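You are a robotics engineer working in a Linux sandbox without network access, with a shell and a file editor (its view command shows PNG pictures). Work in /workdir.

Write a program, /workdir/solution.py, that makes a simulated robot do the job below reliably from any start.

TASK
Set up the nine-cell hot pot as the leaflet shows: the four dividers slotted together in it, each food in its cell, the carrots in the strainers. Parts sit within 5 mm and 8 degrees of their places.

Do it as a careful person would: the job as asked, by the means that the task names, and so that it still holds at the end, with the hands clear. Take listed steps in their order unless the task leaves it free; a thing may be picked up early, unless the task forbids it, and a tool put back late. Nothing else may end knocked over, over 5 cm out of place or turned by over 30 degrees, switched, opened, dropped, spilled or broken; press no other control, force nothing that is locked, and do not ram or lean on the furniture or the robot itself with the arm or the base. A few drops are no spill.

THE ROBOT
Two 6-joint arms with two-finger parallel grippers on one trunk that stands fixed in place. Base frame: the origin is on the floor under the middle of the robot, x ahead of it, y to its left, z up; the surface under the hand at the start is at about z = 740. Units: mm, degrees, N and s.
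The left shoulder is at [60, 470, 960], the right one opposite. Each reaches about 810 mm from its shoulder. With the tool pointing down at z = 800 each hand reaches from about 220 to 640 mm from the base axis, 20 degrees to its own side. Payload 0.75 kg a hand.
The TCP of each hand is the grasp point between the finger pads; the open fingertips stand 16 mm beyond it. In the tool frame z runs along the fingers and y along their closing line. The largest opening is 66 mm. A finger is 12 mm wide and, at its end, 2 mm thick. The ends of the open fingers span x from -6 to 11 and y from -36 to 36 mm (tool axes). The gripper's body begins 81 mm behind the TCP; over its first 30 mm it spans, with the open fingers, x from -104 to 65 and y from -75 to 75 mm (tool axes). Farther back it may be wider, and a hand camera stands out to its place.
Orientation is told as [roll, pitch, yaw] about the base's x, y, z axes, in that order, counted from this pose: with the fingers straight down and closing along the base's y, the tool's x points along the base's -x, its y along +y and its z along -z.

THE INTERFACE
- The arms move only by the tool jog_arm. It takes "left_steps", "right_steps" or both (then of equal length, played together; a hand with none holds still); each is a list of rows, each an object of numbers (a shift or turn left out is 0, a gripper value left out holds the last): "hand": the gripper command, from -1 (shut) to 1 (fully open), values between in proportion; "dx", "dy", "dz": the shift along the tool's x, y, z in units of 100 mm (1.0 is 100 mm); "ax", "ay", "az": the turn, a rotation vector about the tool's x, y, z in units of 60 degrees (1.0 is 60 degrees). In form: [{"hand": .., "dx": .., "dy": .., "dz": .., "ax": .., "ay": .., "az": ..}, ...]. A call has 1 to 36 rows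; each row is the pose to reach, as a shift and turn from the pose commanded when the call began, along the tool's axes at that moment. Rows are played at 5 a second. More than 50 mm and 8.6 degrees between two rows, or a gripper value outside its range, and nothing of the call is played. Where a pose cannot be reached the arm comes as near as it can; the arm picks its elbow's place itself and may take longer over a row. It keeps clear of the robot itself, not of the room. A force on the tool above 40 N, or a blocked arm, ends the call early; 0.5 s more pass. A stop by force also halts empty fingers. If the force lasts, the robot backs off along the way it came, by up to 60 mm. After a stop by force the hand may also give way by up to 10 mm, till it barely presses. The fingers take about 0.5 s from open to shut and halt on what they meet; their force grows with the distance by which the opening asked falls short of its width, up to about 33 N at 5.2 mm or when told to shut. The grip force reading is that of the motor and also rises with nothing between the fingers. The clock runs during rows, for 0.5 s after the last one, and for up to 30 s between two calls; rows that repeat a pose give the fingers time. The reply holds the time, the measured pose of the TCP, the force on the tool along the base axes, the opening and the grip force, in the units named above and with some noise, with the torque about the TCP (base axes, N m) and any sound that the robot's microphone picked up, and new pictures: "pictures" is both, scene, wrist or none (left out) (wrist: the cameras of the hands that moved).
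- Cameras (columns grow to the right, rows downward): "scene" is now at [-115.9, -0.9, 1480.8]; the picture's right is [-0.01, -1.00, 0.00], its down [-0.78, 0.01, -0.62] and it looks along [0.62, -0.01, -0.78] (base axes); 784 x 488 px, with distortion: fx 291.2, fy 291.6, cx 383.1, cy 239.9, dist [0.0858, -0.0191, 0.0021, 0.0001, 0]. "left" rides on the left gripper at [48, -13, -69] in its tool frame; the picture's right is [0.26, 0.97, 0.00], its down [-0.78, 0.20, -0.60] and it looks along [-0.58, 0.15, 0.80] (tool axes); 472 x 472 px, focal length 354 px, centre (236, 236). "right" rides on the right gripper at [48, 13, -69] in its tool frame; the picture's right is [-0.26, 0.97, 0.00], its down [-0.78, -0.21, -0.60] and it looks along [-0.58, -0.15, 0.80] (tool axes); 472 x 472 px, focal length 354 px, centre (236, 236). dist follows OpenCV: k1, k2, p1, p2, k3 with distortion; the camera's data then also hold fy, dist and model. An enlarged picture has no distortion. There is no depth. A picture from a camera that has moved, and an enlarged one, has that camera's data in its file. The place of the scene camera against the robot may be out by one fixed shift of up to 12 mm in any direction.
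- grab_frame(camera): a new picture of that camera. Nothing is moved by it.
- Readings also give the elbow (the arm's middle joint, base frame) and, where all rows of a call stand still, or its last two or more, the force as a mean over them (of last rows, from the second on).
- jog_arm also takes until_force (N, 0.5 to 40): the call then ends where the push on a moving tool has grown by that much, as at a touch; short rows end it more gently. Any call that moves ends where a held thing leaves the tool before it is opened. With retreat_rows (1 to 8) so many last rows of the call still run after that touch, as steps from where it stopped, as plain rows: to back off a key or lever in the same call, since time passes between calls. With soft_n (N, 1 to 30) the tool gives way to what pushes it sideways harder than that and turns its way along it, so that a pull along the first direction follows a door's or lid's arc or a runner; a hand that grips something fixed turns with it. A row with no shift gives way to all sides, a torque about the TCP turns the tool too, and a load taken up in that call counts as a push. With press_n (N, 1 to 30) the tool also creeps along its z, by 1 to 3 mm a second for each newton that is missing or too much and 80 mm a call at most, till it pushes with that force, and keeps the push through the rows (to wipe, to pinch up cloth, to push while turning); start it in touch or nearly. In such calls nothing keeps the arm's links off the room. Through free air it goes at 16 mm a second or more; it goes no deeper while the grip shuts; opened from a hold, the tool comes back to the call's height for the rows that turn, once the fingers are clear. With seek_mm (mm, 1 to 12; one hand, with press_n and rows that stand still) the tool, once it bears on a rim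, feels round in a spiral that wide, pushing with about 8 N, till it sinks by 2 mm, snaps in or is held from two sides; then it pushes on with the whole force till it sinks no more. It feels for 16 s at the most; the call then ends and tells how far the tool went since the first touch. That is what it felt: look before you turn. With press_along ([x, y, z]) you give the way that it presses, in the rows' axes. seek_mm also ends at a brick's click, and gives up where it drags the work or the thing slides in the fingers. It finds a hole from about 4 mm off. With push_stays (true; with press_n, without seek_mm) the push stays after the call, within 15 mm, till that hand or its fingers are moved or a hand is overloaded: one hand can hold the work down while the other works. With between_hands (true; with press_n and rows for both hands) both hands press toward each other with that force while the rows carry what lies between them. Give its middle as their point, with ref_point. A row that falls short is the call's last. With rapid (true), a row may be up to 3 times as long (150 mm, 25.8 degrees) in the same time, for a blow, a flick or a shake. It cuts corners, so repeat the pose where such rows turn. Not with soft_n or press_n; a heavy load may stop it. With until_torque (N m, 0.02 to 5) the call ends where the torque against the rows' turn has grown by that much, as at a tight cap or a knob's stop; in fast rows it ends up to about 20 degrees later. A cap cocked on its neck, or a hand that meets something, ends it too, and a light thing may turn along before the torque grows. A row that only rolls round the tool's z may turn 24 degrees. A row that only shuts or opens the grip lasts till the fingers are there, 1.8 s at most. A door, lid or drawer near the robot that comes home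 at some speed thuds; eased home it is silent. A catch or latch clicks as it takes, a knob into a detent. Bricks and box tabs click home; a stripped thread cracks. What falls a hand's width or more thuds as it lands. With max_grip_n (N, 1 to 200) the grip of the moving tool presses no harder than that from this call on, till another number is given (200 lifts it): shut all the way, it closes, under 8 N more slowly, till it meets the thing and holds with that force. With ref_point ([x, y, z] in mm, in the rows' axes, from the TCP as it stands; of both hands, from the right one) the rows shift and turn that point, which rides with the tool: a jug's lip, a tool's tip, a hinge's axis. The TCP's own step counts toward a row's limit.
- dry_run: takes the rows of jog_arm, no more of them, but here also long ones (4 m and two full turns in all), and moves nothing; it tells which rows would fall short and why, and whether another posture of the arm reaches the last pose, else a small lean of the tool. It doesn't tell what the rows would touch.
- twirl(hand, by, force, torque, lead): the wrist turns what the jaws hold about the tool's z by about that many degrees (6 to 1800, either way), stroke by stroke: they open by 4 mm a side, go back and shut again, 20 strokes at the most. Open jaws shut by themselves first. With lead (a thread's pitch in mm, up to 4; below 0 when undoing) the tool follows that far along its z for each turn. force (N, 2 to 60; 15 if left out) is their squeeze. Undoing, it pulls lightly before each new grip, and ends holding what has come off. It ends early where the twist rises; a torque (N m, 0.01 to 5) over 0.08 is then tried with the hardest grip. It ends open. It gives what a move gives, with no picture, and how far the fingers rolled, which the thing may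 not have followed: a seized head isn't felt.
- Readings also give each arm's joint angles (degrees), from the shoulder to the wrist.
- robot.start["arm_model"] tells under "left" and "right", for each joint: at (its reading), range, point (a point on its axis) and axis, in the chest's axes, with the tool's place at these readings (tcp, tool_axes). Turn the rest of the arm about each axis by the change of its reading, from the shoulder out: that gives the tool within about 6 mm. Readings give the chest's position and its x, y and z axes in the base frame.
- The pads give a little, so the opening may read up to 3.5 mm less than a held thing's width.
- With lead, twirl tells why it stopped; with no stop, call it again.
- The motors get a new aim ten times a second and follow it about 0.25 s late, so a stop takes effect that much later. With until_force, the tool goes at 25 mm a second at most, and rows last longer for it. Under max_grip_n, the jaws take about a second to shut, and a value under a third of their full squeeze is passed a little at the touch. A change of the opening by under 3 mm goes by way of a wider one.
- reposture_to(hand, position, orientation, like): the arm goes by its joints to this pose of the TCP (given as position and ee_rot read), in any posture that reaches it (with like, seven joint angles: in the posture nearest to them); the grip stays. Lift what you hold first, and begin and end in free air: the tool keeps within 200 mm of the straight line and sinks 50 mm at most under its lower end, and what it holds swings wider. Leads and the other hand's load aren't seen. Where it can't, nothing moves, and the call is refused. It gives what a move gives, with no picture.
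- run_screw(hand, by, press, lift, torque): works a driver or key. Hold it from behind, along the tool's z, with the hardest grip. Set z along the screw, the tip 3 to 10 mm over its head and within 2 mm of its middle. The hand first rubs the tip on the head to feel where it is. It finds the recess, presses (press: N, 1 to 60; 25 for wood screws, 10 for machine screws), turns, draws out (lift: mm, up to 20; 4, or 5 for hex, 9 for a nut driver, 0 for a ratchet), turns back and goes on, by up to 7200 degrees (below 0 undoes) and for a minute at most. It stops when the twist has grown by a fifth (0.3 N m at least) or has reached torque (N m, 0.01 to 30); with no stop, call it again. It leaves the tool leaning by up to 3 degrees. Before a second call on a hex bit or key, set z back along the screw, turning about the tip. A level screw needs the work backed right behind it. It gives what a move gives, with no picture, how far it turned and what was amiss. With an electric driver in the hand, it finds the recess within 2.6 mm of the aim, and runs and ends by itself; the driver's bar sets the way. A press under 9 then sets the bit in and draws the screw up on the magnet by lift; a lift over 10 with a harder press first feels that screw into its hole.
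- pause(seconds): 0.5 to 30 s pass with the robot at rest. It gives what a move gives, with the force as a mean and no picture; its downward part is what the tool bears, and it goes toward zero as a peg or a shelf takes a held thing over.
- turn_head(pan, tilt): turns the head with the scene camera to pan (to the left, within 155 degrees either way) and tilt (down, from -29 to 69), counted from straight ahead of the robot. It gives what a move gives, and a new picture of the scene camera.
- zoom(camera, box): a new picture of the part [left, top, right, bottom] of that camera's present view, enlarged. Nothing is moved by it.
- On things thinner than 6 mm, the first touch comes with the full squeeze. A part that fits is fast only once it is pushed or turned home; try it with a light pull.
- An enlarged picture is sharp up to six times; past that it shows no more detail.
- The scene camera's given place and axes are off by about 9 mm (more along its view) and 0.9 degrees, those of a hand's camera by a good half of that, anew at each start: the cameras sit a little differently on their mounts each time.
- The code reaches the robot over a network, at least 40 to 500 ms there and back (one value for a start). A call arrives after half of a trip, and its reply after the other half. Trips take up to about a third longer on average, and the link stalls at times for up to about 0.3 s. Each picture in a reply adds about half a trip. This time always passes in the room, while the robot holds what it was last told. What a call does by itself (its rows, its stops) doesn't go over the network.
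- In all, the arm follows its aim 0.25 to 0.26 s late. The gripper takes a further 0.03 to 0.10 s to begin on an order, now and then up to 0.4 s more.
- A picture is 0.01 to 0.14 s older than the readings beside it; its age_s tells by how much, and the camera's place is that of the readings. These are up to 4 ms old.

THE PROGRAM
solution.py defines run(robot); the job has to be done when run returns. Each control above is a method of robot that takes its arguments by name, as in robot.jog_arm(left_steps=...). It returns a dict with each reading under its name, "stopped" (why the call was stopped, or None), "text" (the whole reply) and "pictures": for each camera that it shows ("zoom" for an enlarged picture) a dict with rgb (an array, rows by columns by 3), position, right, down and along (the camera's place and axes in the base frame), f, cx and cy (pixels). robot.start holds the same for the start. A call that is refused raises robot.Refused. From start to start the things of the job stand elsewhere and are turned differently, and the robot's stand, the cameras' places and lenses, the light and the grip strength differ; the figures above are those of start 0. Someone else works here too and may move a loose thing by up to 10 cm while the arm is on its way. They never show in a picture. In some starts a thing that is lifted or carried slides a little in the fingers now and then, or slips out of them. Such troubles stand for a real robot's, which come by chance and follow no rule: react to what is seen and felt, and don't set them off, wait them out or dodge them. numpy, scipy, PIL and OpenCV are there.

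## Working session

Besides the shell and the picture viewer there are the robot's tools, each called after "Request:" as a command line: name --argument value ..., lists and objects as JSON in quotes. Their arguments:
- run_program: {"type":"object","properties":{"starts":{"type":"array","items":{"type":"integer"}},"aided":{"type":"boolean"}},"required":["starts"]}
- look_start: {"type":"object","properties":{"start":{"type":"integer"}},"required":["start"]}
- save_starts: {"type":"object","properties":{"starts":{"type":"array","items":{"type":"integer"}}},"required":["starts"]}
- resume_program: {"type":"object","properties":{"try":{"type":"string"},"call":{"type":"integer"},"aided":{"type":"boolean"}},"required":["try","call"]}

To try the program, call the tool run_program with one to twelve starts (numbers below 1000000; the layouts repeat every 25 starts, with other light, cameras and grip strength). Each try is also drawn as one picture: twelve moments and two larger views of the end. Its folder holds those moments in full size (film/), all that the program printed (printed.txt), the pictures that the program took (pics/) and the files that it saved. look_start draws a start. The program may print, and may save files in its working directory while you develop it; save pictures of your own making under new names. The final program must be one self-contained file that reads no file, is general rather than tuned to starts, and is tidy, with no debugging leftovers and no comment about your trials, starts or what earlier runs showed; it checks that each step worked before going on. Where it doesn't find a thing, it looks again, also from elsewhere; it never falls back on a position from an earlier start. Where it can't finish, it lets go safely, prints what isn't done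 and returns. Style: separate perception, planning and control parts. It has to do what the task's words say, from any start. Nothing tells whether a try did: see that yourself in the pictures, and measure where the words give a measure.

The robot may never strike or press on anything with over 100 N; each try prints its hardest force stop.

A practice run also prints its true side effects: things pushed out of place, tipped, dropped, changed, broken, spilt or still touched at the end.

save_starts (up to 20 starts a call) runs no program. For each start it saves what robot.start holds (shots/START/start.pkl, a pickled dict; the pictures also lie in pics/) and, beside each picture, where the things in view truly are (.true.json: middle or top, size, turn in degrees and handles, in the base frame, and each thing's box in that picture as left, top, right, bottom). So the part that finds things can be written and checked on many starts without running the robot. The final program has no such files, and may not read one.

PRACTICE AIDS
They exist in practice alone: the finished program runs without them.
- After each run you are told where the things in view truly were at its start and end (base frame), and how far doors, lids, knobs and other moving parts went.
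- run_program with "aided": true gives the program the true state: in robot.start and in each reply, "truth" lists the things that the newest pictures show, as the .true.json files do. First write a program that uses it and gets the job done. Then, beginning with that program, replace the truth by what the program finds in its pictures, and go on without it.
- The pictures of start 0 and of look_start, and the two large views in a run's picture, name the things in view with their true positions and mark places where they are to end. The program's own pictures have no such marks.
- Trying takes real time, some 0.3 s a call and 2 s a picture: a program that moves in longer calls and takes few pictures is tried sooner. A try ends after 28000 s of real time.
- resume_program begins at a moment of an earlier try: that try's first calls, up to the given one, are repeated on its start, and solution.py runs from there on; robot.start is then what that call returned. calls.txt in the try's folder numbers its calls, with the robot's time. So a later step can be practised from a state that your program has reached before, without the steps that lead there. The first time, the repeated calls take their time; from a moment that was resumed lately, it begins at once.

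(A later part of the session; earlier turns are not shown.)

Request:
run_program --starts '[7,8,9,10,11,12]' --aided true

```text
start 7: the program ran to its end; ended at 1250 s after 529 calls; force stops 0; side effects: none; picture: runs/035_start7/film.png
truly, at the start (base frame, mm): square pot middle [539.0, 27.0, 772.0], turned -89.0 degrees; slotted divider middle [541.0, 326.0, 777.0], turned -14.0 degrees; slotted divider middle [524.0, 258.0, 777.0], turned -14.0 degrees; slotted divider middle [532.0, 292.0, 777.0], turned -14.0 degrees; slotted divider middle [515.0, 224.0, 777.0], turned -14.0 degrees; strainer middle [693.0, -208.0, 790.0], turned -72.0 degrees; strainer middle [669.0, -343.0, 790.0], turned -93.0 degrees; corn round middle [421.0, -187.0, 756.0], turned -100.0 degrees; corn round middle [487.0, -332.0, 756.0], turned -90.0 degrees; tofu cube middle [492.0, -190.0, 761.0], turned -94.0 degrees; tofu cube middle [560.0, -263.0, 761.0], turned -86.0 degrees; shiitake mushroom middle [418.0, -258.0, 756.0], turned -98.0 degrees; shiitake mushroom middle [558.0, -334.0, 756.0], turned -84.0 degrees; carrot round middle [416.0, -329.0, 756.0], turned -96.0 degrees; carrot round middle [563.0, -192.0, 756.0], turned -88.0 degrees; soup base block middle [489.0, -261.0, 757.0], turned -92.0 degrees
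truly, at the end (base frame, mm): square pot middle [533.0, 28.0, 772.0], turned -89.0 degrees; slotted divider middle [570.0, 28.0, 771.0], turned 91.0 degrees; slotted divider middle [495.0, 28.0, 771.0], turned -89.0 degrees; slotted divider middle [533.0, -9.0, 771.0], turned 0.0 degrees; slotted divider middle [532.0, 65.0, 771.0], turned 0.0 degrees; strainer middle [535.0, -50.0, 794.0], turned -90.0 degrees; strainer middle [533.0, 106.0, 794.0], turned 91.0 degrees; corn round middle [608.0, 104.0, 756.0], turned 122.0 degrees; corn round middle [459.0, -49.0, 756.0], turned -87.0 degrees; tofu cube middle [456.0, 27.0, 761.0], turned -90.0 degrees; tofu cube middle [609.0, 29.0, 761.0], turned -89.0 degrees; shiitake mushroom middle [457.0, 104.0, 756.0], turned -89.0 degrees; shiitake mushroom middle [611.0, -48.0, 756.0], turned -90.0 degrees; carrot round middle [534.0, -48.0, 760.0], turned -81.0 degrees; carrot round middle [532.0, 105.0, 760.0], turned -86.0 degrees; soup base block middle [533.0, 27.0, 757.0], turned -179.0 degrees
SLIP 65 the lower divider at cell (+0.5, +0) 21
Looking again, as the move was stopped: dev slip 12.
SLIP 236 the strainer at cell (+0, -1) 17
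Looking again, as the move was stopped: dev slip 8.
SLIP 307 the corn at cell (+1, +1) 17
Looking again, as the move was stopped: dev slip 7.
Looking again, as the corn cannot be set down as it is held.
SLIP 379 the soup at cell (+0, +0) 18
Looking again, as the move was stopped: dev slip 9.
SLIP 433 the carrot at cell (+0, -1) 18
Looking again, as the move was stopped: dev slip 9.
The hot pot is set up.

start 8: the program ran to its end; ended at 1299 s after 504 calls; force stops 0; side effects: none; picture: runs/035_start8/film.png
truly, at the start (base frame, mm): square pot middle [535.0, 33.0, 772.0], turned -88.0 degrees; slotted divider middle [537.0, 349.0, 777.0], turned 5.0 degrees; slotted divider middle [543.0, 279.0, 777.0], turned 5.0 degrees; slotted divider middle [540.0, 314.0, 777.0], turned 5.0 degrees; slotted divider middle [546.0, 245.0, 777.0], turned 5.0 degrees; strainer middle [714.0, -199.0, 790.0], turned -64.0 degrees; strainer middle [742.0, -295.0, 790.0], turned -104.0 degrees; corn round middle [454.0, -192.0, 756.0], turned -101.0 degrees; corn round middle [519.0, -337.0, 756.0], turned -91.0 degrees; tofu cube middle [525.0, -195.0, 761.0], turned -95.0 degrees; tofu cube middle [593.0, -269.0, 761.0], turned -87.0 degrees; shiitake mushroom middle [451.0, -263.0, 756.0], turned -99.0 degrees; shiitake mushroom middle [590.0, -340.0, 756.0], turned -85.0 degrees; carrot round middle [448.0, -334.0, 756.0], turned -97.0 degrees; carrot round middle [596.0, -199.0, 756.0], turned -89.0 degrees; soup base block middle [522.0, -266.0, 757.0], turned -93.0 degrees
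truly, at the end (base frame, mm): square pot middle [531.0, 32.0, 772.0], turned -88.0 degrees; slotted divider middle [569.0, 34.0, 771.0], turned 92.0 degrees; slotted divider middle [493.0, 32.0, 771.0], turned -88.0 degrees; slotted divider middle [532.0, -4.0, 771.0], turned 2.0 degrees; slotted divider middle [528.0, 70.0, 771.0], turned 2.0 degrees; strainer middle [528.0, 111.0, 794.0], turned 92.0 degrees; strainer middle [533.0, -46.0, 794.0], turned -87.0 degrees; corn round middle [604.0, 114.0, 756.0], turned 88.0 degrees; corn round middle [458.0, -46.0, 756.0], turned -78.0 degrees; tofu cube middle [605.0, 34.0, 761.0], turned -87.0 degrees; tofu cube middle [455.0, 30.0, 761.0], turned -88.0 degrees; shiitake mushroom middle [452.0, 107.0, 756.0], turned -88.0 degrees; shiitake mushroom middle [611.0, -40.0, 756.0], turned -88.0 degrees; carrot round middle [528.0, 109.0, 760.0], turned -92.0 degrees; carrot round middle [534.0, -44.0, 760.0], turned -103.0 degrees; soup base block middle [531.0, 33.0, 757.0], turned -88.0 degrees
Looking again, as the fingers do not get around the pot.
SLIP 79 the lower divider at cell (+0.5, +0) 20
Looking again, as the move was stopped: dev slip 11.
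SLIP 235 the strainer at cell (+0, -1) 24
Looking again, as the move was stopped: dev slip 15.
SLIP 299 the tofu at cell (-1, +0) 19
Looking again, as the move was stopped: dev slip 9.
SLIP 338 the corn at cell (+1, +1) 17
Looking again, as the move was stopped: dev slip 7.
SLIP 403 the carrot at cell (+0, +1) 19
Looking again, as the move was stopped: dev slip 9.
The hot pot is set up.

start 9: the program ran to its end; ended at 1747 s after 672 calls; force stops 0; side effects: none; picture: runs/035_start9/film.png
truly, at the start (base frame, mm): square pot middle [542.0, 32.0, 772.0], turned -92.0 degrees; slotted divider middle [567.0, 352.0, 777.0], turned -19.0 degrees; slotted divider middle [545.0, 286.0, 777.0], turned -19.0 degrees; slotted divider middle [556.0, 319.0, 777.0], turned -19.0 degrees; slotted divider middle [533.0, 253.0, 777.0], turned -19.0 degrees; strainer middle [700.0, -202.0, 790.0], turned -80.0 degrees; strainer middle [720.0, -289.0, 790.0], turned -92.0 degrees; corn round middle [460.0, -168.0, 756.0], turned -99.0 degrees; corn round middle [529.0, -310.0, 756.0], turned -89.0 degrees; tofu cube middle [531.0, -168.0, 761.0], turned -93.0 degrees; tofu cube middle [601.0, -240.0, 761.0], turned -85.0 degrees; shiitake mushroom middle [459.0, -239.0, 756.0], turned -97.0 degrees; shiitake mushroom middle [600.0, -311.0, 756.0], turned -83.0 degrees; carrot round middle [458.0, -310.0, 756.0], turned -95.0 degrees; carrot round middle [602.0, -169.0, 756.0], turned -87.0 degrees; soup base block middle [530.0, -239.0, 757.0], turned -91.0 degrees
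truly, at the end (base frame, mm): square pot middle [537.0, 32.0, 772.0], turned -92.0 degrees; slotted divider middle [499.0, 34.0, 771.0], turned -92.0 degrees; slotted divider middle [574.0, 31.0, 771.0], turned -92.0 degrees; slotted divider middle [535.0, -5.0, 771.0], turned -1.0 degrees; slotted divider middle [538.0, 70.0, 771.0], turned -4.0 degrees; strainer middle [535.0, -47.0, 794.0], turned -92.0 degrees; strainer middle [541.0, 108.0, 794.0], turned 88.0 degrees; corn round middle [616.0, 105.0, 756.0], turned -100.0 degrees; corn round middle [458.0, -42.0, 756.0], turned 51.0 degrees; tofu cube middle [613.0, 28.0, 761.0], turned -92.0 degrees; tofu cube middle [460.0, 34.0, 761.0], turned -91.0 degrees; shiitake mushroom middle [447.0, -199.0, 759.0], turned -94.0 degrees; shiitake mushroom middle [611.0, -48.0, 756.0], turned -91.0 degrees; carrot round middle [538.0, 109.0, 760.0], turned -78.0 degrees; carrot round middle [533.0, -43.0, 760.0], turned -178.0 degrees; soup base block middle [537.0, 32.0, 757.0], turned -92.0 degrees
SLIP 119 the upper divider at cell (+0, +0.5) 21
Looking again, as the move was stopped: dev slip 12.
SLIP 190 the strainer at cell (+0, -1) 14
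Looking again, as the move was stopped: dev slip 5.
SLIP 276 the corn at cell (-1, -1) 23
Looking again, as the move was stopped: dev slip 14.
SLIP 326 the carrot at cell (+0, +1) 19
Looking again, as the move was stopped: dev slip 10.
SLIP 388 the mushroom at cell (-1, +1) 17
Looking again, as the move was stopped: dev slip 8.
Looking again, as the mushroom is not where it was.
Looking again, as the mushroom is not where it was.
Looking again, as the mushroom is not where it was.
Looking again, as the mushroom is not where it was.
Looking again, as the mushroom is not where it was.
Looking again, as the mushroom is not where it was.
Looking again, as the mushroom is not where it was.
Looking again, as the mushroom is not where it was.
Looking again, as the mushroom is not where it was.
Looking again, as the mushroom is not where it was.
Looking again, as the mushroom is not where it was.
Looking again, as the mushroom is not where it was.
Looking again, as the mushroom is not where it was.
Looking again, as the mushroom is not where it was.
Looking again, as the pot is not to be seen.
Looking again, as the pot is not to be seen.
Looking again, as the pot is not to be seen.
Looking again, as the pot is not to be seen.
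Looking again, as the pot is not to be seen.
Looking again, as the pot is not to be seen.
Looking again, as the pot is not to be seen.
Looking again, as the pot is not to be seen.
Looking again, as the pot is not to be seen.
Looking again, as the pot is not to be seen.
Looking again, as the pot is not to be seen.
Not done: the lower divider at cell (+0.5, +0); the lower divider at cell (-0.5, +0); the upper divider at cell (+0, -0.5); the upper divider at cell (+0, +0.5); the strainer at cell (+0, +1); the strainer at cell (+0, -1); the tofu at cell (+1, +0); the tofu at cell (-1, +0); the corn at cell (+1, +1); the corn at cell (-1, -1); the soup at cell (+0, +0); the carrot at cell (+0, +1); the carrot at cell (+0, -1); the mushroom at cell (-1, +1); the mushroom at cell (+1, -1).

start 10: the program ran to its end; ended at 2684 s after 846 calls; force stops 0; side effects: gp strainer1 on the floor; picture: runs/035_start10/film.png
truly, at the start (base frame, mm): square pot middle [568.0, 24.0, 772.0], turned -86.0 degrees; slotted divider middle [541.0, 353.0, 777.0], turned 26.0 degrees; slotted divider middle [571.0, 290.0, 777.0], turned 26.0 degrees; slotted divider middle [556.0, 321.0, 777.0], turned 26.0 degrees; slotted divider middle [586.0, 258.0, 777.0], turned 26.0 degrees; strainer middle [700.0, -208.0, 790.0], turned -84.0 degrees; strainer middle [720.0, -315.0, 790.0], turned -93.0 degrees; corn round middle [380.0, -182.0, 756.0], turned -99.0 degrees; corn round middle [448.0, -325.0, 756.0], turned -89.0 degrees; tofu cube middle [451.0, -183.0, 761.0], turned -93.0 degrees; tofu cube middle [521.0, -256.0, 761.0], turned -85.0 degrees; shiitake mushroom middle [379.0, -253.0, 756.0], turned -97.0 degrees; shiitake mushroom middle [519.0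, -327.0, 756.0], turned -83.0 degrees; carrot round middle [377.0, -324.0, 756.0], turned -95.0 degrees; carrot round middle [522.0, -185.0, 756.0], turned -87.0 degrees; soup base block middle [450.0, -254.0, 757.0], turned -91.0 degrees
truly, at the end (base frame, mm): square pot middle [545.0, 77.0, 772.0], turned -87.0 degrees; slotted divider middle [583.0, 80.0, 771.0], turned -87.0 degrees; slotted divider middle [508.0, 76.0, 771.0], turned -87.0 degrees; slotted divider middle [547.0, 40.0, 771.0], turned 3.0 degrees; slotted divider middle [543.0, 116.0, 771.0], turned 3.0 degrees; strainer middle [542.0, 156.0, 794.0], turned 93.0 degrees; corn round middle [617.0, 158.0, 756.0], turned -96.0 degrees; corn round middle [475.0, -3.0, 756.0], turned 0.0 degrees; tofu cube middle [470.0, 73.0, 761.0], turned -87.0 degrees; tofu cube middle [622.0, 83.0, 761.0], turned -87.0 degrees; shiitake mushroom middle [466.0, 149.0, 756.0], turned -87.0 degrees; shiitake mushroom middle [625.0, 5.0, 756.0], turned -87.0 degrees; carrot round middle [540.0, 154.0, 760.0], turned -91.0 degrees; carrot round middle [467.0, -130.0, 752.0], turned -91.0 degrees; soup base block middle [545.0, 78.0, 757.0], turned 3.0 degrees; ring lid middle [503.0, 573.0, 755.0], turned -90.0 degrees
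SLIP 82 the lower divider at cell (-0.5, +0) 17
Looking again, as the move was stopped: dev slip 7.
SLIP 174 the strainer at cell (+0, +1) 15
Looking again, as the move was stopped: dev slip 6.
SLIP 585 the corn at cell (-1, -1) 24
Looking again, as the move was stopped: dev slip 14.
SLIP 634 the soup at cell (+0, +0) 24
Looking again, as the move was stopped: dev slip 14.
Looking again, as the soup does not stand where it was left.
SLIP 705 the carrot at cell (+0, +1) 20
Looking again, as the move was stopped: dev slip 10.
Looking again, as the strainer is not where it was.
Not done: the strainer at cell (+0, -1); the carrot at cell (+0, -1); putting the pot back.

start 11: the program ran to its end; ended at 1493 s after 586 calls; force stops 0; side effects: none; picture: runs/035_start11/film.png
truly, at the start (base frame, mm): square pot middle [581.0, 26.0, 772.0], turned -94.0 degrees; slotted divider middle [511.0, 350.0, 777.0], turned 30.0 degrees; slotted divider middle [547.0, 290.0, 777.0], turned 30.0 degrees; slotted divider middle [529.0, 320.0, 777.0], turned 30.0 degrees; slotted divider middle [564.0, 260.0, 777.0], turned 30.0 degrees; strainer middle [699.0, -211.0, 790.0], turned -100.0 degrees; strainer middle [690.0, -337.0, 790.0], turned -98.0 degrees; corn round middle [433.0, -184.0, 756.0], turned -97.0 degrees; corn round middle [506.0, -325.0, 756.0], turned -87.0 degrees; tofu cube middle [504.0, -183.0, 761.0], turned -91.0 degrees; tofu cube middle [576.0, -253.0, 761.0], turned -83.0 degrees; shiitake mushroom middle [434.0, -255.0, 756.0], turned -95.0 degrees; shiitake mushroom middle [577.0, -324.0, 756.0], turned -81.0 degrees; carrot round middle [435.0, -326.0, 756.0], turned -93.0 degrees; carrot round middle [575.0, -182.0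, 756.0], turned -85.0 degrees; soup base block middle [505.0, -254.0, 757.0], turned -89.0 degrees
truly, at the end (base frame, mm): square pot middle [577.0, 26.0, 772.0], turned -95.0 degrees; slotted divider middle [616.0, 22.0, 771.0], turned 85.0 degrees; slotted divider middle [539.0, 29.0, 771.0], turned -95.0 degrees; slotted divider middle [574.0, -11.0, 771.0], turned -5.0 degrees; slotted divider middle [580.0, 62.0, 771.0], turned -5.0 degrees; strainer middle [572.0, -52.0, 794.0], turned -95.0 degrees; strainer middle [584.0, 104.0, 794.0], turned 86.0 degrees; corn round middle [660.0, 96.0, 756.0], turned 14.0 degrees; corn round middle [497.0, -42.0, 756.0], turned -93.0 degrees; tofu cube middle [503.0, 33.0, 761.0], turned -94.0 degrees; tofu cube middle [653.0, 19.0, 761.0], turned -94.0 degrees; shiitake mushroom middle [508.0, 107.0, 756.0], turned -95.0 degrees; shiitake mushroom middle [647.0, -56.0, 756.0], turned -95.0 degrees; carrot round middle [583.0, 99.0, 760.0], turned -98.0 degrees; carrot round middle [572.0, -49.0, 760.0], turned 97.0 degrees; soup base block middle [577.0, 25.0, 757.0], turned 175.0 degrees
SLIP 70 the lower divider at cell (+0.5, +0) 24
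Looking again, as the move was stopped: dev slip 15.
Looking again, as the lower divider does not stand where it was left.
Looking again, as the lower divider does not stand where it was left.
Looking again, as the lower divider does not stand where it was left.
SLIP 317 the strainer at cell (+0, -1) 16
Looking again, as the move was stopped: dev slip 7.
SLIP 383 the corn at cell (+1, +1) 24
Looking again, as the move was stopped: dev slip 15.
SLIP 433 the soup at cell (+0, +0) 19
Looking again, as the move was stopped: dev slip 10.
SLIP 471 the carrot at cell (+0, +1) 19
Looking again, as the move was stopped: dev slip 10.
The hot pot is set up.

start 12: the program ran to its end; ended at 1957 s after 692 calls; force stops 0; side effects: gp strainer1 on the floor; picture: runs/035_start12/film.png
truly, at the start (base frame, mm): square pot middle [536.0, 17.0, 772.0], turned -88.0 degrees; slotted divider middle [575.0, 333.0, 777.0], turned 3.0 degrees; slotted divider middle [579.0, 263.0, 777.0], turned 3.0 degrees; slotted divider middle [577.0, 298.0, 777.0], turned 3.0 degrees; slotted divider middle [581.0, 228.0, 777.0], turned 3.0 degrees; strainer middle [713.0, -210.0, 790.0], turned -101.0 degrees; strainer middle [732.0, -298.0, 790.0], turned -95.0 degrees; corn round middle [437.0, -196.0, 756.0], turned -94.0 degrees; corn round middle [518.0, -332.0, 756.0], turned -84.0 degrees; tofu cube middle [507.0, -191.0, 761.0], turned -88.0 degrees; tofu cube middle [583.0, -257.0, 761.0], turned -80.0 degrees; shiitake mushroom middle [442.0, -267.0, 756.0], turned -92.0 degrees; shiitake mushroom middle [589.0, -327.0, 756.0], turned -78.0 degrees; carrot round middle [447.0, -338.0, 756.0], turned -90.0 degrees; carrot round middle [578.0, -186.0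, 756.0], turned -82.0 degrees; soup base block middle [513.0, -262.0, 757.0], turned -86.0 degrees
truly, at the end (base frame, mm): square pot middle [531.0, 17.0, 772.0], turned -88.0 degrees; slotted divider middle [569.0, 19.0, 771.0], turned 92.0 degrees; slotted divider middle [492.0, 17.0, 771.0], turned -88.0 degrees; slotted divider middle [582.0, 227.0, 777.0], turned 3.0 degrees; slotted divider middle [529.0, 55.0, 771.0], turned 2.0 degrees; strainer middle [529.0, 96.0, 794.0], turned 92.0 degrees; strainer middle [302.0, -510.0, 28.0], turned -98.0 degrees; corn round middle [606.0, 95.0, 756.0], turned -96.0 degrees; corn round middle [458.0, -62.0, 756.0], turned -85.0 degrees; tofu cube middle [608.0, 19.0, 761.0], turned -88.0 degrees; tofu cube middle [455.0, 13.0, 761.0], turned 92.0 degrees; shiitake mushroom middle [442.0, -267.0, 756.0], turned -92.0 degrees; shiitake mushroom middle [589.0, -327.0, 756.0], turned -78.0 degrees; carrot round middle [447.0, -338.0, 756.0], turned -90.0 degrees; carrot round middle [581.0, -187.0, 756.0], turned -81.0 degrees; soup base block middle [619.0, -67.0, 764.0], turned 73.0 degrees
Looking again, as the lower divider does not go down.
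SLIP 140 the upper divider at cell (+0, +0.5) 26
Looking again, as the move was stopped: dev slip 17.
SLIP 197 the strainer at cell (+0, +1) 16
Looking again, as the move was stopped: dev slip 7.
Looking again, as the strainer is not where it was.
SLIP 529 the tofu at cell (+1, +0) 20
Looking again, as the move was stopped: dev slip 10.
Looking again, as the strainer is not where it was.
Looking again, as the fingers do not get around the tofu.
SLIP 630 the soup at cell (+0, +0) 23
Looking again, as the move was stopped: dev slip 13.
Not done: the upper divider at cell (+0, -0.5); the strainer at cell (+0, -1); the soup at cell (+0, +0); the carrot at cell (+0, +1); the carrot at cell (+0, -1); the mushroom at cell (-1, +1); the mushroom at cell (+1, -1).
```

```bash
cd /workdir; for s in 10 12; do echo == $s; grep -E "TROUBLE|move |found|handover|missing" runs/035_start$s/notes.txt | cut -c1-170 | awk 'NR>6' | head -48; done
```

```text
== 10
106 51/248 found lower divider Fit(q0.74 s194 n0.9 w0.63) [532.9 245.9 781.7] 45.68
106 52/249 move rescue lower divider left 26.18 lower divider [532.9 245.9 781.7 -45.3 -6.4 -150.2] [74.6 0.0 -10.5 0.0 -19.1 180.0] 2 None
111 57/266 handover lower divider 14.55 [-60.0 0.0 23.6 0.0 20.0 180.0] [436.4 63.8 973.1 -15.4 -14.6 89.9]
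136 60/326 move the upper divider at cell (+0, -0.5) left 0.98 upper divider [555.7 313.7 777.0 -0.8 0.0 25.5] [2.2 0.0 25.2 0.0 -5.0 0.0] 2 [331.8 -40.2 771.0 0.0 0.0 -0
155 63/363 move the upper divider at cell (+0, +0.5) left 0.82 upper divider [587.8 246.3 777.2 -0.3 -0.0 25.6] [2.2 0.0 25.2 0.0 -5.0 0.0] 2 [331.9 35.8 771.0 0.0 0.0 -0
174 67/399 move the strainer at cell (+0, +1) right 15.84 strainer [719.8 -320.3 740.0 0.0 0.0 -93.5] [28.5 -0.6 93.6 0.0 -30.0 90.0] 12 [635.0 -320.0 740.0 0.0 0.0 -33.5
181 68/411 TROUBLE the move was stopped: dev slip 6
188 69/421 missing ['strainer']
249 142/613 missing ['strainer']
310 219/824 missing ['strainer']
371 298/1051 missing ['strainer']
432 372/1241 missing ['strainer']
488 450/1422 move the strainer at cell (+0, +1) right 17.72 strainer [700.3 -213.3 740.0 0.0 0.0 -84.4] [28.5 -0.6 93.6 0.0 -30.0 90.0] 12 [635.0 -280.0 740.0 0.0 0.0 -24
503 452/1448 move the strainer at cell (+0, +1) right 4.79 strainer [634.6 -280.5 740.0 0.0 0.0 -24.4] [28.5 0.0 93.6 0.0 -25.0 0.0] 14 [331.9 73.8 744.0 -0.0 0.0 89.9]
520 454/1479 move the strainer at cell (+0, +1) left 0.26 strainer [330.9 69.7 744.0 -0.0 0.0 89.8] [25.7 0.0 93.0 0.0 0.0 180.0] 14 [331.9 73.8 744.0 -0.0 0.0 89.9]
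536 456/1505 no move the strainer at cell (+0, -1)
536 457/1506 move the tofu at cell (+1, +0) right 9.08 tofu [521.3 -263.6 743.5 0.0 0.0 5.0] [1.7 0.0 32.2 0.0 -5.0 0.0] 34 [407.8 -2.2 744.0 0.0 0.0 -0.1]
554 459/1534 no move the strainer at cell (+0, -1)
554 460/1535 move the tofu at cell (-1, +0) right 7.82 tofu [451.6 -191.1 743.5 0.0 0.0 -3.2] [2.8 0.0 32.0 0.0 0.0 0.0] 34 [255.8 -2.1 744.0 0.0 0.0 -0.1]
569 461/1560 no move the strainer at cell (+0, -1)
569 462/1561 move the corn at cell (+1, +1) right 35.60 corn [380.7 -189.8 743.5 0.0 0.0 -1.0] [-1.0 -1.0 23.7 0.0 -20.0 45.0] 43 [407.9 73.8 744.0 0.0 0.0 -0.1]
585 464/1590 no move the strainer at cell (+0, -1)
585 466/1591 move the corn at cell (-1, -1) right 23.77 corn [449.0 -333.4 743.5 0.0 0.0 -1.0] [2.0 2.0 23.5 0.0 0.0 45.0] 43 [255.7 -78.1 744.0 0.0 0.0 -0.1]
592 466/1605 TROUBLE the move was stopped: dev slip 14
598 468/1614 missing ['strainer', 'corn']
606 482/1642 found corn Fit(q0.72 s54 n1.9 w0.60) [325.1 -180.7 758.2] 16.53
606 496/1658 move rescue corn right 1.18 corn [328.7 -180.7 746.1 16.4 -1.6 -85.5] [-3.1 0.8 21.4 0.0 2.7 165.0] 43 None
619 499/1685 no move the strainer at cell (+0, -1)
619 500/1686 move the corn at cell (-1, -1) right 24.18 corn [274.6 -240.1 740.0 0.0 0.0 -85.8] [-2.0 2.0 23.5 0.0 0.0 135.0] 43 [255.7 -78.1 744.0 0.0 0.0 -0.0]
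634 502/1708 no move the strainer at cell (+0, -1)
634 504/1709 move the soup at cell (+0, +0) right 21.94 soup [450.3 -262.2 743.5 0.0 0.0 -1.3] [2.8 0.0 24.0 0.0 0.0 0.0] 40 [331.8 -2.2 744.0 0.0 0.0 -0.0]
640 504/1721 TROUBLE the move was stopped: dev slip 14
646 506/1730 missing ['strainer', 'soup']
654 519/1754 found soup Fit(q0.68 s25 n1.6 w0.37) [392.6 -95.3 770.7] 1.28
654 533/1768 move rescue soup left 0.91 upper divider [332.2 -40.0 771.0 -0.6 0.1 -0.3] [1.5 0.0 25.4 0.0 -10.1 0.0] 2 None
670 539/1807 move rescue soup right 0.00 soup [392.4 -95.5 757.8 -1.0 -0.8 -87.7] [-1.6 1.5 42.5 -0.1 -1.3 135.0] 0 [410.5 -64.4 757.8 -1.0 -0.8 -87.7]
679 540/1820 TROUBLE the soup does not stand where it was left
684 542/1829 missing ['strainer', 'soup']
684 543/1830 move the upper divider at cell (+0, -0.5) left 1.04 upper divider [587.2 248.4 777.6 1.2 0.1 25.7] [2.2 0.0 25.2 0.0 -5.0 0.0] 2 [331.0 -40.7 771.0 -0.0 0.0 
705 546/1865 no move the strainer at cell (+0, -1)
705 546/1865 no move the soup at cell (+0, +0)
705 547/1867 move the carrot at cell (+0, +1) right 33.31 carrot [522.4 -192.5 743.5 0.0 0.0 -1.0] [-0.3 -0.3 23.8 0.0 -15.0 45.0] 39 [331.4 73.3 748.0 -0.0 0.0 -0.2]
712 547/1879 TROUBLE the move was stopped: dev slip 10
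718 550/1887 missing ['strainer', 'soup', 'carrot']
726 562/1911 found carrot Fit(q0.71 s42 n1.7 w0.53) [467.7 -137.0 751.9] 0.00
726 577/1926 found soup Fit(q0.69 s35 n1.9 w0.55) [408.1 -80.0 763.9] 89.22
726 579/1928 move rescue soup right 13.17 soup [395.2 -79.9 763.7 -89.2 -0.9 -90.6] [-2.4 -24.0 13.0 -90.0 0.0 0.9] 26 None
731 583/1948 handover soup 8.67 [0.0 2.8 24.0 0.0 0.0 90.0] [435.5 -15.0 961.9 45.2 16.5 -179.4]
== 12
118 48/269 move the upper divider at cell (+0, -0.5) left 0.99 upper divider [577.2 299.2 777.1 0.0 0.1 3.5] [2.2 0.0 25.2 0.0 -5.0 0.0] 2 [333.1 -42.4 771.0 -0.0 0.0 -0.
140 51/313 move the upper divider at cell (+0, +0.5) left 0.65 upper divider [581.3 229.3 777.1 -0.0 0.1 3.5] [2.2 0.0 25.2 0.0 -5.0 0.0] 2 [333.2 33.6 771.0 -0.0 0.0 -0.
148 51/332 TROUBLE the move was stopped: dev slip 17
157 54/345 missing ['lower divider', 'upper divider']
165 62/364 found upper divider Fit(q0.79 s213 n1.1 w0.75) [383.4 48.7 802.7] 89.83
165 62/364 move rescue upper divider left 5.27 upper divider [383.4 48.7 802.7 -89.8 2.1 -179.8] [-3.1 -8.9 0.0 -90.0 0.0 -2.1] 54.00 None
170 66/379 handover upper divider 11.46 [53.5 0.0 25.4 0.0 -10.0 180.0] [483.2 25.5 984.3 -40.7 24.1 -170.7]
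197 71/431 move the strainer at cell (+0, +1) right 18.09 strainer [732.0 -294.2 740.0 0.0 0.0 -95.4] [28.5 -1.1 93.5 0.0 -35.0 90.0] 12 [515.0 -80.0 740.0 0.0 0.0 -5.4]
204 71/443 TROUBLE the move was stopped: dev slip 7
211 73/452 missing ['strainer']
272 148/645 missing ['strainer']
312 195/780 move the strainer at cell (+0, +1) right 18.81 strainer [713.5 -206.4 740.0 0.0 0.0 -101.2] [28.5 -1.7 93.4 0.0 -40.0 90.0] 12 [275.0 200.0 740.0 0.0 0.0 -41.
327 197/807 move the strainer at cell (+0, +1) left 0.92 strainer [276.2 200.7 740.0 0.0 0.0 -40.8] [28.5 -2.8 93.0 0.0 0.0 -90.0] 12 [333.2 71.7 744.0 -0.0 -0.0 90.0]
343 199/835 move the strainer at cell (+0, -1) right 13.94 strainer [713.3 -206.2 740.0 0.0 0.0 -101.3] [28.5 -1.7 93.4 0.0 -40.0 90.0] 12 [333.1 -80.3 744.0 0.0 0.0 -90.
346 199/841 TROUBLE the strainer is not where it was
352 201/850 missing ['strainer']
353 203/854 missing ['strainer']
413 280/1079 missing ['strainer']
473 355/1271 missing ['strainer']
529 432/1449 no move the strainer at cell (+0, -1)
529 432/1450 move the tofu at cell (+1, +0) right 8.00 tofu [583.9 -255.5 743.5 0.0 0.0 10.4] [2.8 0.0 32.0 0.0 0.0 0.0] 34 [409.1 -4.4 744.0 -0.0 0.0 -0.0]
536 433/1465 TROUBLE the move was stopped: dev slip 10
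542 435/1473 missing ['strainer', 'tofu']
550 444/1493 found tofu Fit(q0.80 s55 n0.7 w0.68) [535.8 -117.0 756.9] 0.00
550 446/1496 move the strainer at cell (+0, -1) left 5.15 strainer [326.3 156.1 740.0 0.0 0.0 -98.1] [28.5 0.0 93.6 0.0 -25.0 0.0] 14 [333.1 -80.3 744.0 0.0 0.0 -90.0]
552 447/1503 TROUBLE the strainer is not where it was
557 449/1510 missing ['strainer']
557 449/1510 no move the strainer at cell (+0, -1)
557 449/1510 move the tofu at cell (+1, +0) right 7.96 tofu [506.0 -189.6 743.5 0.0 0.0 5.7] [2.8 0.0 32.0 0.0 0.0 0.0] 34 [409.1 -4.4 744.0 0.0 0.0 -0.0]
573 451/1533 no move the strainer at cell (+0, -1)
573 452/1534 move the tofu at cell (-1, +0) right 8.83 tofu [535.1 -117.0 740.0 0.0 0.0 24.2] [1.7 0.0 32.2 0.0 -5.0 0.0] 34 [257.1 -4.3 744.0 0.0 0.0 -0.0]
578 452/1540 TROUBLE the fingers do not get around the tofu
583 454/1548 missing ['strainer']
583 454/1548 no move the strainer at cell (+0, -1)
583 455/1549 move the tofu at cell (-1, +0) right 8.83 tofu [535.1 -117.0 740.0 0.0 0.0 24.2] [1.7 0.0 32.2 0.0 -5.0 0.0] 34 [257.1 -4.3 744.0 -0.0 0.0 -0.0]
598 456/1571 no move the strainer at cell (+0, -1)
598 457/1572 move the corn at cell (+1, +1) right 34.98 corn [437.3 -195.0 743.5 0.0 0.0 4.2] [-1.0 -1.0 23.7 0.0 -20.0 45.0] 43 [409.2 71.6 744.0 -0.0 0.0 -0.0]
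615 459/1601 no move the strainer at cell (+0, -1)
615 461/1602 move the corn at cell (-1, -1) right 23.81 corn [518.3 -331.6 743.5 0.0 0.0 4.2] [2.0 2.0 23.5 0.0 0.0 45.0] 43 [257.1 -80.3 744.0 -0.0 0.0 -0.0]
630 463/1627 no move the strainer at cell (+0, -1)
630 464/1628 move the soup at cell (+0, +0) right 20.04 soup [513.2 -260.6 743.5 0.0 0.0 4.1] [2.8 0.0 24.0 0.0 0.0 0.0] 40 [333.1 -4.3 744.0 -0.0 0.0 -0.0]
636 465/1639 TROUBLE the move was stopped: dev slip 13
642 467/1649 missing ['strainer', 'soup']
650 480/1674 found soup Fit(q0.73 s32 n0.6 w0.57) [417.5 -91.3 763.3] 89.07
650 487/1681 move rescue soup left 0.95 upper divider [334.3 -41.5 771.2 0.8 0.1 -0.4] [1.5 0.0 25.4 0.0 -10.1 0.0] 2 None
666 492/1716 no move rescue soup
672 495/1728 missing ['strainer']
672 497/1731 no move rescue soup
```

```bash
cd /workdir; cat dev/ev.py dev/mont.py; grep -nE "mushroom" runs/035_start9/notes.txt | awk -F: '$2+0>=388' | cut -c1-190 | head -50
```

```text
"""ev.py RUN a b: calls a..b with text and truth changes"""
import pickle,sys,numpy as np
run=sys.argv[1]; a,b=map(int,sys.argv[2:4])
L=pickle.load(open(f'../runs/{run}/log.pkl','rb')); N={}
for l in open(f'../runs/{run}/notes.txt'):
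    if l[0]!=' ': N.setdefault(int(l.split()[0]),[]).append(' '.join(l.split()[2:]))
seen=[]
for i,(n,kw,r) in enumerate(L[:b+1]):
    if i>=a:
        print(i,n,{k:(len(v) if 'steps' in k else v) for k,v in kw.items()},'t',r.get('t'),[(r.get(s+'_gripper_width'),r.get(s+'_grasp_force'),r.get(s+'_wrist_force')) for s in('left','right') if s+'_steps' in kw],r['stopped'] or '',[l for l in r['text'].split('\n') if 'sound' in l or 'heard' in l or 'thud' in l] or '')
        for l in N.get(i,[])[:int(sys.argv[4]) if len(sys.argv)>4 else 4]: print('      #',l[:170])
    for t in r.get('truth') or []:
        if not any(t['name']==u['name'] and np.linalg.norm(np.subtract(t['centre'],u['centre']))<2.5 and abs(t['tilt']-u['tilt'])<3 for u in seen):
            seen.append(t)
            if i>=a: print('      TRUE',t['name'],t['centre'],t['yaw'],t['tilt'])
import sys
from PIL import Image, ImageDraw
out=sys.argv[1]; cols=int(sys.argv[2]); sc=float(sys.argv[3]); fs=sys.argv[4:]
import os
if os.path.exists(out): os.remove(out)
ims=[Image.open(f).convert('RGB') for f in fs]
ims=[i.resize((int(i.width*sc),int(i.height*sc)),Image.LANCZOS) for i in ims]
w=max(i.width for i in ims); h=max(i.height for i in ims)
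W=Image.new('RGB',(w*cols,h*((len(ims)+cols-1)//cols)))
for k,i in enumerate(ims):
    ImageDraw.Draw(i).text((3,3),'/'.join(fs[k].split('/')[-3::2]),fill=(255,255,0))
    W.paste(i,(w*(k%cols),h*(k//cols)))
W.save(out)
720:388 139/807 move the mushroom at cell (-1, +1) right 32.12 mushroom [465.3 -233.6 743.5 0.0 0.0 -6.6] [2.0 2.0 21.0 0.0 0.0 45.0] 45 [254.3 81.6 744.0 0.0 0.0 0.1]
723:390 140/811 standing mushroom Fit(q0.66 s31 n0.1 w0.62) 0.96 [0.2 0.2 0.0 0.0 0.0 -0.0]
725:392 140/814 grip mushroom 42.60 10.80
727:393 140/815 grip mushroom 42.60 10.40
746:399 141/824 standing mushroom Fit(q0.66 s21 n0.0 w0.65) 0.97 [0.0 -0.0 0.0 0.0 0.0 -0.0]
747:400 141/825 missing ['mushroom']
773:408 154/856 fallen mushroom Fit(q0.63 s49 n1.6 w0.52) Fit(q0.63 s49 n2.1 w0.52) Fit(q0.62 s49 n1.9 w0.51) Fit(q0.63 s49 n2.2 w0.52) [445.4 -193.7 748.0 9.0 -4.9 116.4]
774:408 154/856 found mushroom Fit(q0.63 s49 n1.6 w0.52) [445.4 -193.7 756.0] 0.00
775:408 156/858 move the mushroom at cell (-1, +1) right 34.95 mushroom [445.4 -193.7 743.5 0.0 0.0 116.4] [2.0 -2.0 21.0 0.0 0.0 -45.0] 45 [254.3 81.6 744.0 0.0 0.0 0.1]
778:410 156/866 standing mushroom Fit(q0.30 s14 n1.0 w0.20) 0.86 [1.1 -1.2 0.0 0.0 0.0 -3.3]
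779:410 156/866 TROUBLE the mushroom is not where it was
797:414 158/873 standing mushroom Fit(q0.67 s21 n0.0 w0.66) 0.96 [0.0 0.0 0.0 0.0 0.0 0.0]
798:414 158/874 standing mushroom Fit(q0.43 s10 n2.0 w0.32) 0.73 [-2.6 -2.5 0.0 0.0 0.0 4.7]
819:414 159/877 move the mushroom at cell (-1, +1) right 34.98 mushroom [448.9 -194.9 743.5 0.0 0.0 121.0] [-2.0 -2.0 21.0 0.0 0.0 -135.0] 45 [254.3 81.6 744.0 0.0 0.0 0.1]
822:416 160/882 standing mushroom Fit(q0.35 s16 n1.0 w0.32) 1.00 [-0.8 -1.5 0.0 0.0 0.0 -3.7]
823:416 160/882 TROUBLE the mushroom is not where it was
841:420 161/888 standing mushroom Fit(q0.66 s21 n0.0 w0.65) 0.97 [-0.0 -0.0 0.0 0.0 0.0 -0.1]
842:421 161/890 missing ['mushroom']
868:429 175/927 fallen mushroom Fit(q0.63 s50 n1.4 w0.51) Fit(q0.63 s50 n1.2 w0.50) Fit(q0.63 s50 n1.5 w0.51) Fit(q0.63 s50 n1.9 w0.52) [445.3 -193.7 748.0 9.2 -4.9 116.1]
869:429 175/928 found mushroom Fit(q0.63 s50 n1.4 w0.51) [445.3 -193.7 756.0] 0.00
870:429 177/929 move the mushroom at cell (-1, +1) right 36.36 mushroom [445.3 -193.7 743.5 0.0 0.0 116.1] [2.0 -2.0 21.0 0.0 0.0 -45.0] 45 [254.3 81.6 744.0 -0.0 0.0 0.2]
873:431 177/938 standing mushroom Fit(q0.31 s15 n1.2 w0.21) 0.86 [0.8 -0.9 0.0 0.0 0.0 -6.1]
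874:431 177/938 TROUBLE the mushroom is not where it was
892:435 179/945 standing mushroom Fit(q0.66 s20 n0.0 w0.65) 0.96 [0.0 0.0 0.0 0.0 0.0 0.1]
893:435 179/946 standing mushroom Fit(q0.43 s10 n2.0 w0.33) 0.73 [-2.6 -2.6 0.0 0.0 0.0 4.7]
914:435 180/948 move the mushroom at cell (-1, +1) right 35.29 mushroom [448.9 -194.9 743.5 0.0 0.0 120.8] [-2.0 -2.0 21.0 0.0 0.0 -135.0] 45 [254.3 81.6 744.0 -0.0 0.0 0.1]
917:437 181/953 standing mushroom Fit(q0.34 s16 n1.4 w0.33) 1.00 [-1.3 -2.3 0.0 0.0 0.0 -3.6]
918:437 181/953 TROUBLE the mushroom is not where it was
936:441 182/959 standing mushroom Fit(q0.66 s21 n0.0 w0.65) 0.97 [-0.0 -0.0 0.0 0.0 0.0 -0.1]
937:442 182/961 missing ['mushroom']
963:450 194/990 fallen mushroom Fit(q0.63 s50 n1.9 w0.51) Fit(q0.63 s50 n1.8 w0.51) Fit(q0.63 s50 n1.9 w0.51) Fit(q0.62 s50 n1.7 w0.51) [445.3 -193.7 747.9 -9.1 -5.5 -122.8]
964:450 194/990 found mushroom Fit(q0.63 s50 n1.9 w0.51) [445.3 -193.7 756.0] 0.00
965:450 195/991 move the mushroom at cell (-1, +1) right 35.25 mushroom [445.3 -193.7 743.5 0.0 0.0 -122.8] [2.0 2.0 21.0 0.0 0.0 45.0] 45 [254.3 81.6 744.0 0.0 0.0 0.1]
968:452 196/999 standing mushroom Fit(q0.32 s15 n1.6 w0.23) 0.94 [-0.7 2.4 0.0 0.0 0.0 6.5]
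969:452 196/999 TROUBLE the mushroom is not where it was
987:456 197/1007 standing mushroom Fit(q0.67 s20 n0.0 w0.66) 0.96 [0.0 -0.0 0.0 0.0 0.0 0.0]
988:456 198/1007 standing mushroom Fit(q0.43 s10 n2.0 w0.33) 0.73 [-0.8 3.6 0.0 0.0 0.0 4.3]
1009:456 199/1010 move the mushroom at cell (-1, +1) right 35.28 mushroom [448.8 -194.9 743.5 0.0 0.0 -118.5] [2.0 2.0 21.0 0.0 0.0 45.0] 45 [254.3 81.6 744.0 -0.0 0.0 0.1]
1012:458 199/1015 standing mushroom Fit(q0.37 s17 n0.9 w0.32) 1.00 [-0.1 1.6 0.0 0.0 0.0 -2.6]
1013:458 199/1015 TROUBLE the mushroom is not where it was
1031:462 201/1022 standing mushroom Fit(q0.66 s21 n0.0 w0.65) 0.97 [-0.0 0.0 0.0 0.0 0.0 0.0]
1032:463 201/1023 missing ['mushroom']
1058:471 214/1052 fallen mushroom Fit(q0.63 s50 n1.0 w0.51) Fit(q0.63 s50 n1.6 w0.51) Fit(q0.63 s50 n1.7 w0.50) Fit(q0.63 s50 n2.0 w0.51) [445.4 -193.7 747.7 9.4 -4.9 116.0]
1059:471 214/1052 found mushroom Fit(q0.63 s50 n1.0 w0.51) [445.4 -193.7 756.0] 0.00
1060:471 216/1053 move the mushroom at cell (-1, +1) right 36.89 mushroom [445.4 -193.7 743.5 0.0 0.0 116.0] [2.0 -2.0 21.0 0.0 0.0 -45.0] 45 [254.3 81.6 744.0 0.0 0.0 0.2]
1063:473 216/1061 standing mushroom Fit(q0.31 s15 n1.3 w0.21) 0.84 [1.0 -0.9 0.0 0.0 0.0 -7.0]
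1064:473 216/1061 TROUBLE the mushroom is not where it was
1082:477 218/1068 standing mushroom Fit(q0.67 s20 n0.0 w0.66) 0.96 [0.0 0.0 0.0 0.0 0.0 0.0]
1083:477 218/1068 standing mushroom Fit(q0.43 s11 n2.0 w0.33) 0.73 [-2.5 -2.6 0.0 0.0 0.0 4.7]
1104:477 219/1070 move the mushroom at cell (+1, -1) right 28.06 mushroom [448.9 -194.9 743.5 0.0 0.0 120.7] [1.2 -1.2 21.2 0.0 -5.0 -45.0] 45 [406.7 -70.0 744.0 0.0 0.0 0.2]
```

```bash
cd /workdir; grep -n "slid\|pot is not to be seen" runs/035_start9/notes.txt | head -8 | cut -c1-200; awk '$1>=618 && $1<=640' runs/035_start9/notes.txt | grep -v " go " | cut -c1-200 | head -30; ls runs/035_start9/pics | tail -5
```

```text
116:41 31/121 slid left 2.80 [330.9 4.5 740.1 -0.0 -0.1 0.0] [328.0 5.0 740.0 0.0 0.0 0.0]
117:41 31/121 slid right 2.80 [331.8 5.8 741.0 0.2 -0.2 -0.2] [328.0 5.0 740.0 0.0 0.0 0.0]
1511:585 295/1329 slid left 3.00 [536.5 36.8 738.4 0.3 0.7 -2.2] [542.1 37.6 740.0 -0.0 0.0 -2.1]
1512:585 295/1329 slid right 2.80 [537.1 36.1 737.6 -0.6 0.7 -1.9] [542.1 37.6 740.0 -0.0 0.0 -2.1]
1753:624 335/1432 TROUBLE the pot is not to be seen
1779:629 339/1442 TROUBLE the pot is not to be seen
1805:634 343/1454 TROUBLE the pot is not to be seen
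1833:639 349/1467 TROUBLE the pot is not to be seen
618 319/1404 bearings right Fit(q0.65 s60 n1.7 w0.44) [0.9 -1.3 -0.6 -0.1 -0.1 -0.0]
618 320/1405 bearings right Fit(q0.57 s163 n0.9 w0.49) [0.7 -0.3 -0.1 -0.1 0.0 -0.2]
618 320/1405 bearings right Fit(q0.58 s149 n0.8 w0.54) [-0.2 0.1 -0.6 0.1 0.1 -0.2]
619 320/1406 standing mushroom Fit(q0.50 s10 n0.5 w0.44) 0.83 [-1.5 -0.5 0.0 0.0 0.0 -4.5]
619 320/1407 standing mushroom Fit(q0.00 s0 n0.0 w0.00) 1 [0.0 0.0 0.0 0.0 0.0 0.0]
619 320/1407 standing mushroom Fit(q0.48 s9 n1.7 w0.45) 0.76 [-6.3 -2.4 0.0 0.0 0.0 -0.4]
619 320/1407 standing mushroom Fit(q0.00 s0 n0.0 w0.00) 0.83 [0.0 0.0 0.0 0.0 0.0 0.0]
619 321/1407 standing mushroom Fit(q0.00 s0 n0.0 w0.00) 1.00 [0.0 0.0 0.0 0.0 0.0 0.0]
619 321/1407 standing mushroom Fit(q0.00 s0 n0.0 w0.00) 1 [0.0 0.0 0.0 0.0 0.0 0.0]
619 321/1407 standing mushroom Fit(q0.14 s1 n0.3 w0.14) 0.41 [-1.1 -0.6 0.0 0.0 0.0 0.1]
619 321/1407 standing mushroom Fit(q0.00 s0 n0.0 w0.00) 1 [0.0 0.0 0.0 0.0 0.0 0.0]
619 321/1407 standing mushroom Fit(q0.45 s9 n1.8 w0.39) 0.72 [-3.5 -6.3 0.0 0.0 0.0 -5.2]
619 321/1407 standing mushroom Fit(q0.00 s0 n0.0 w0.00) 1 [0.0 0.0 0.0 0.0 0.0 0.0]
619 321/1407 standing mushroom Fit(q0.59 s1 n0.1 w0.56) 0.33 [0.4 -0.2 0.0 0.0 0.0 -0.4]
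619 321/1407 standing mushroom Fit(q0.00 s0 n0.0 w0.00) 1 [0.0 0.0 0.0 0.0 0.0 0.0]
619 321/1407 standing mushroom Fit(q0.00 s0 n0.0 w0.00) 1 [0.0 0.0 0.0 0.0 0.0 0.0]
619 321/1407 standing mushroom Fit(q0.00 s0 n0.0 w0.00) 1 [0.0 0.0 0.0 0.0 0.0 0.0]
619 331/1417 fallen mushroom Fit(q0.62 s50 n1.9 w0.51) Fit(q0.62 s49 n1.3 w0.50) Fit(q0.62 s50 n2.1 w0.51) Fit(q0.62 s49 n1.6 w0.50) [445.3 -193.8 747.8 0.2 -10.3 177.1]
619 331/1417 found mushroom Fit(q0.62 s50 n1.9 w0.51) [445.3 -193.8 756.0] 0.00
620 331/1422 vessel pot Fit(q0.42 s71 n0.7 w0.38) [1.2 -1.6 0.0 -0.0 -0.0 -0.1]
621 334/1427 search Fit(q0.65 s87 n0.5 w0.62) Fit(q0.43 s55 n1.1 w0.32) Fit(q0.34 s48 n1.6 w0.21) Fit(q0.42 s54 n3.4 w0.33) Fit(q0.25 s34 n1.5 w0.15)
621 334/1427 vessel pot Fit(q0.43 s74 n1.2 w0.39) [1.9 -3.0 0.0 -0.0 -0.0 -0.1]
622 335/1430 vessel tray Fit(q0.52 s50 n0.1 w0.32) [0.1 0.1 0.0 0.0 0.0 -0.1]
623 335/1431 vessel rack Fit(q0.64 s24 n0.0 w0.54) [0.0 -0.0 0.0 0.0 0.0 -0.0]
623 335/1431 missing ['pot']
623 335/1431 world 
624 335/1432 TROUBLE the pot is not to be seen
625 335/1433 vessel pot Fit(q0.43 s74 n1.2 w0.38) [2.2 -3.0 0.0 0.0 0.0 -0.1]
626 338/1437 search Fit(q0.63 s86 n0.6 w0.59) Fit(q0.42 s54 n0.5 w0.28) Fit(q0.34 s48 n1.5 w0.22) Fit(q0.26 s37 n1.7 w0.15) Fit(q0.39 s50 n0.7 w0.34)
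626 338/1437 vessel pot Fit(q0.39 s68 n2.4 w0.32) [4.4 -6.0 0.0 0.0 -0.0 -0.1]
728_zoom.png
729_zoom.json
729_zoom.png
730_scene.json
730_scene.png
```

```bash
cd /workdir/dev; python ev.py 035_start10 176 190 1 | cut -c1-190; python ev.py 035_start12 202 212 1 | cut -c1-190
```

```text
176 jog_arm {'right_steps': 20} t 513.2 [(27.9, 0.1, [-7.3, -1.4, -0.2])]  
      # go right [695.0 -347.4 872.6 0.0 -30.0 -3.5] off [-0.7 1.4 0.5] 0.11
177 grab_frame {'camera': 'right'} t None []  
      # bearings right Fit(q0.00 s0 n0.0 w0.00) [0.0 0.0 0.0 0.0 0.0 0.0]
178 jog_arm {'right_steps': 12} t 517.4 [(27.9, 0.1, [-8.5, -1.5, 0.4])]  
      # go right [717.0 -347.9 833.6 0.0 -30.0 -3.6] off [0.4 0.1 -0.5] 0.25
179 jog_arm {'right_steps': 6, 'max_grip_n': 200} t 519.6 [(10.9, 28.8, [-1.7, -0.5, 0.2])]  
      # grip strainer 10.90 28.80
180 jog_arm {'right_steps': 9} t 522.4 [(10.9, 28.2, [1.6, 0.4, -2.5])]  
      # go right [717.3 -348.0 873.2 -0.1 -29.9 -3.5] off [-0.8 0.3 -3.7] 0.34
      TRUE strainer [718.0, -314.0, 826.0] -93.0 0
181 jog_arm {'right_steps': 11} t 525.5 [(16.0, 0.1, [8.3, 1.4, -1.7])]  
      # TROUBLE the move was stopped: dev slip 6
      TRUE strainer [657.0, -455.0, 596.0] 123.0 145
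182 jog_arm {'right_steps': 20} t 530.6 [(16.0, 0.0, [2.6, 0.3, 0.4])]  ['heard: thud, thud']
      # go right [300.0 -480.0 1000.0 0.0 0.0 30.0] off [0.3 -3.6 3.9] 0.64
      TRUE strainer [11.0, -1035.0, 28.0] 52.0 90
183 reposture_to {'hand': 'right', 'position': [302.23415821522536, -472.1120060507428, 1008.6397273485296], 'orientation': [0.9811430273482691, -3.01497441926829, 30.99959860364174], 'like'
184 zoom {'camera': 'scene', 'box': [294, 230, 474, 341]} t None []  
      # vessel pot Fit(q0.74 s131 n0.0 w0.70) [-0.0 0.0 0.0 0.0 0.0 -0.0]
185 zoom {'camera': 'scene', 'box': [407, 213, 540, 296]} t None []  
      # vessel tray Fit(q0.75 s234 n0.0 w0.72) [0.0 -0.0 0.0 0.0 0.0 -0.0]
186 zoom {'camera': 'scene', 'box': [227, 187, 358, 268]} t None []  
      # vessel rack Fit(q0.72 s27 n0.2 w0.54) [0.3 0.4 0.0 0.0 0.0 -0.1]
187 zoom {'camera': 'scene', 'box': [381, 148, 512, 229]} t None []  
      # standing strainer Fit(q0.66 s43 n0.0 w0.64) 0.91 [0.0 -0.1 0.0 0.0 0.0 0.0]
188 zoom {'camera': 'scene', 'box': [159, 117, 572, 373]} t None []  
      # missing ['strainer']
189 jog_arm {'right_steps': 20} t 542.2 [(65.9, 0.1, [-7.8, -4.1, -1.7])]  
      # go right [627.8 -209.5 930.0 18.9 -6.7 -58.4] off [-0.5 -0.1 -0.6] 0.33
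190 grab_frame {'camera': 'right'} t None []  
202 jog_arm {'right_steps': 6, 'max_grip_n': 200} t 508.7 [(11.1, 33.1, [-3.3, -0.7, 0.8])]  
      # grip strainer 11.10 33.10
203 jog_arm {'right_steps': 9} t 511.1 [(11.1, 33.2, [1.1, 1.1, -2.8])]  
      # go right [725.7 -322.5 872.7 -0.2 -34.9 -5.8] off [-0.1 0.0 -2.7] 0.38
      TRUE strainer [731.0, -298.0, 827.0] -96.0 0
204 jog_arm {'right_steps': 12} t 514.2 [(16.0, 0.0, [10.5, 3.3, 0.9])]  ['heard: thud, thud, thud']
      # TROUBLE the move was stopped: dev slip 7
      TRUE strainer [618.0, -536.0, 144.0] -85.0 126
205 jog_arm {'right_steps': 20} t 519.0 [(16.0, 0.0, [3.3, 0.5, 1.6])]  ['heard: thud']
      # go right [300.0 -480.0 1000.0 0.0 0.0 30.0] off [-1.4 -0.1 3.7] 0.54
      TRUE strainer [302.0, -510.0, 28.0] -98.0 90
206 reposture_to {'hand': 'right', 'position': [299.8171770413822, -477.7584704698435, 1008.4421509897488], 'orientation': [1.9550499706523998, -1.4279536455029338, 25.39207045156617], 'like
207 zoom {'camera': 'scene', 'box': [288, 228, 482, 349]} t None []  
      # vessel pot Fit(q0.67 s119 n0.0 w0.63) [-0.0 0.0 0.0 0.0 -0.0 0.0]
208 zoom {'camera': 'scene', 'box': [408, 194, 547, 281]} t None []  
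      # vessel tray Fit(q0.73 s234 n0.0 w0.71) [0.0 0.0 0.0 0.0 0.0 -0.0]
209 zoom {'camera': 'scene', 'box': [222, 181, 352, 262]} t None []  
      # vessel rack Fit(q0.72 s27 n0.0 w0.64) [-0.0 -0.0 0.0 0.0 0.0 -0.0]
210 zoom {'camera': 'scene', 'box': [384, 138, 515, 220]} t None []  
      # standing strainer Fit(q0.61 s42 n0.1 w0.59) 0.96 [-0.0 -0.1 0.0 0.0 0.0 0.0]
211 zoom {'camera': 'scene', 'box': [136, 104, 590, 386]} t None []  
      # missing ['strainer']
212 jog_arm {'right_steps': 20} t 527.4 [(66.0, 0.0, [-7.0, -4.8, -0.3])]  
      # go right [605.3 -167.6 930.0 18.9 -6.7 -53.8] off [-2.4 0.8 -0.8] 0.07
```

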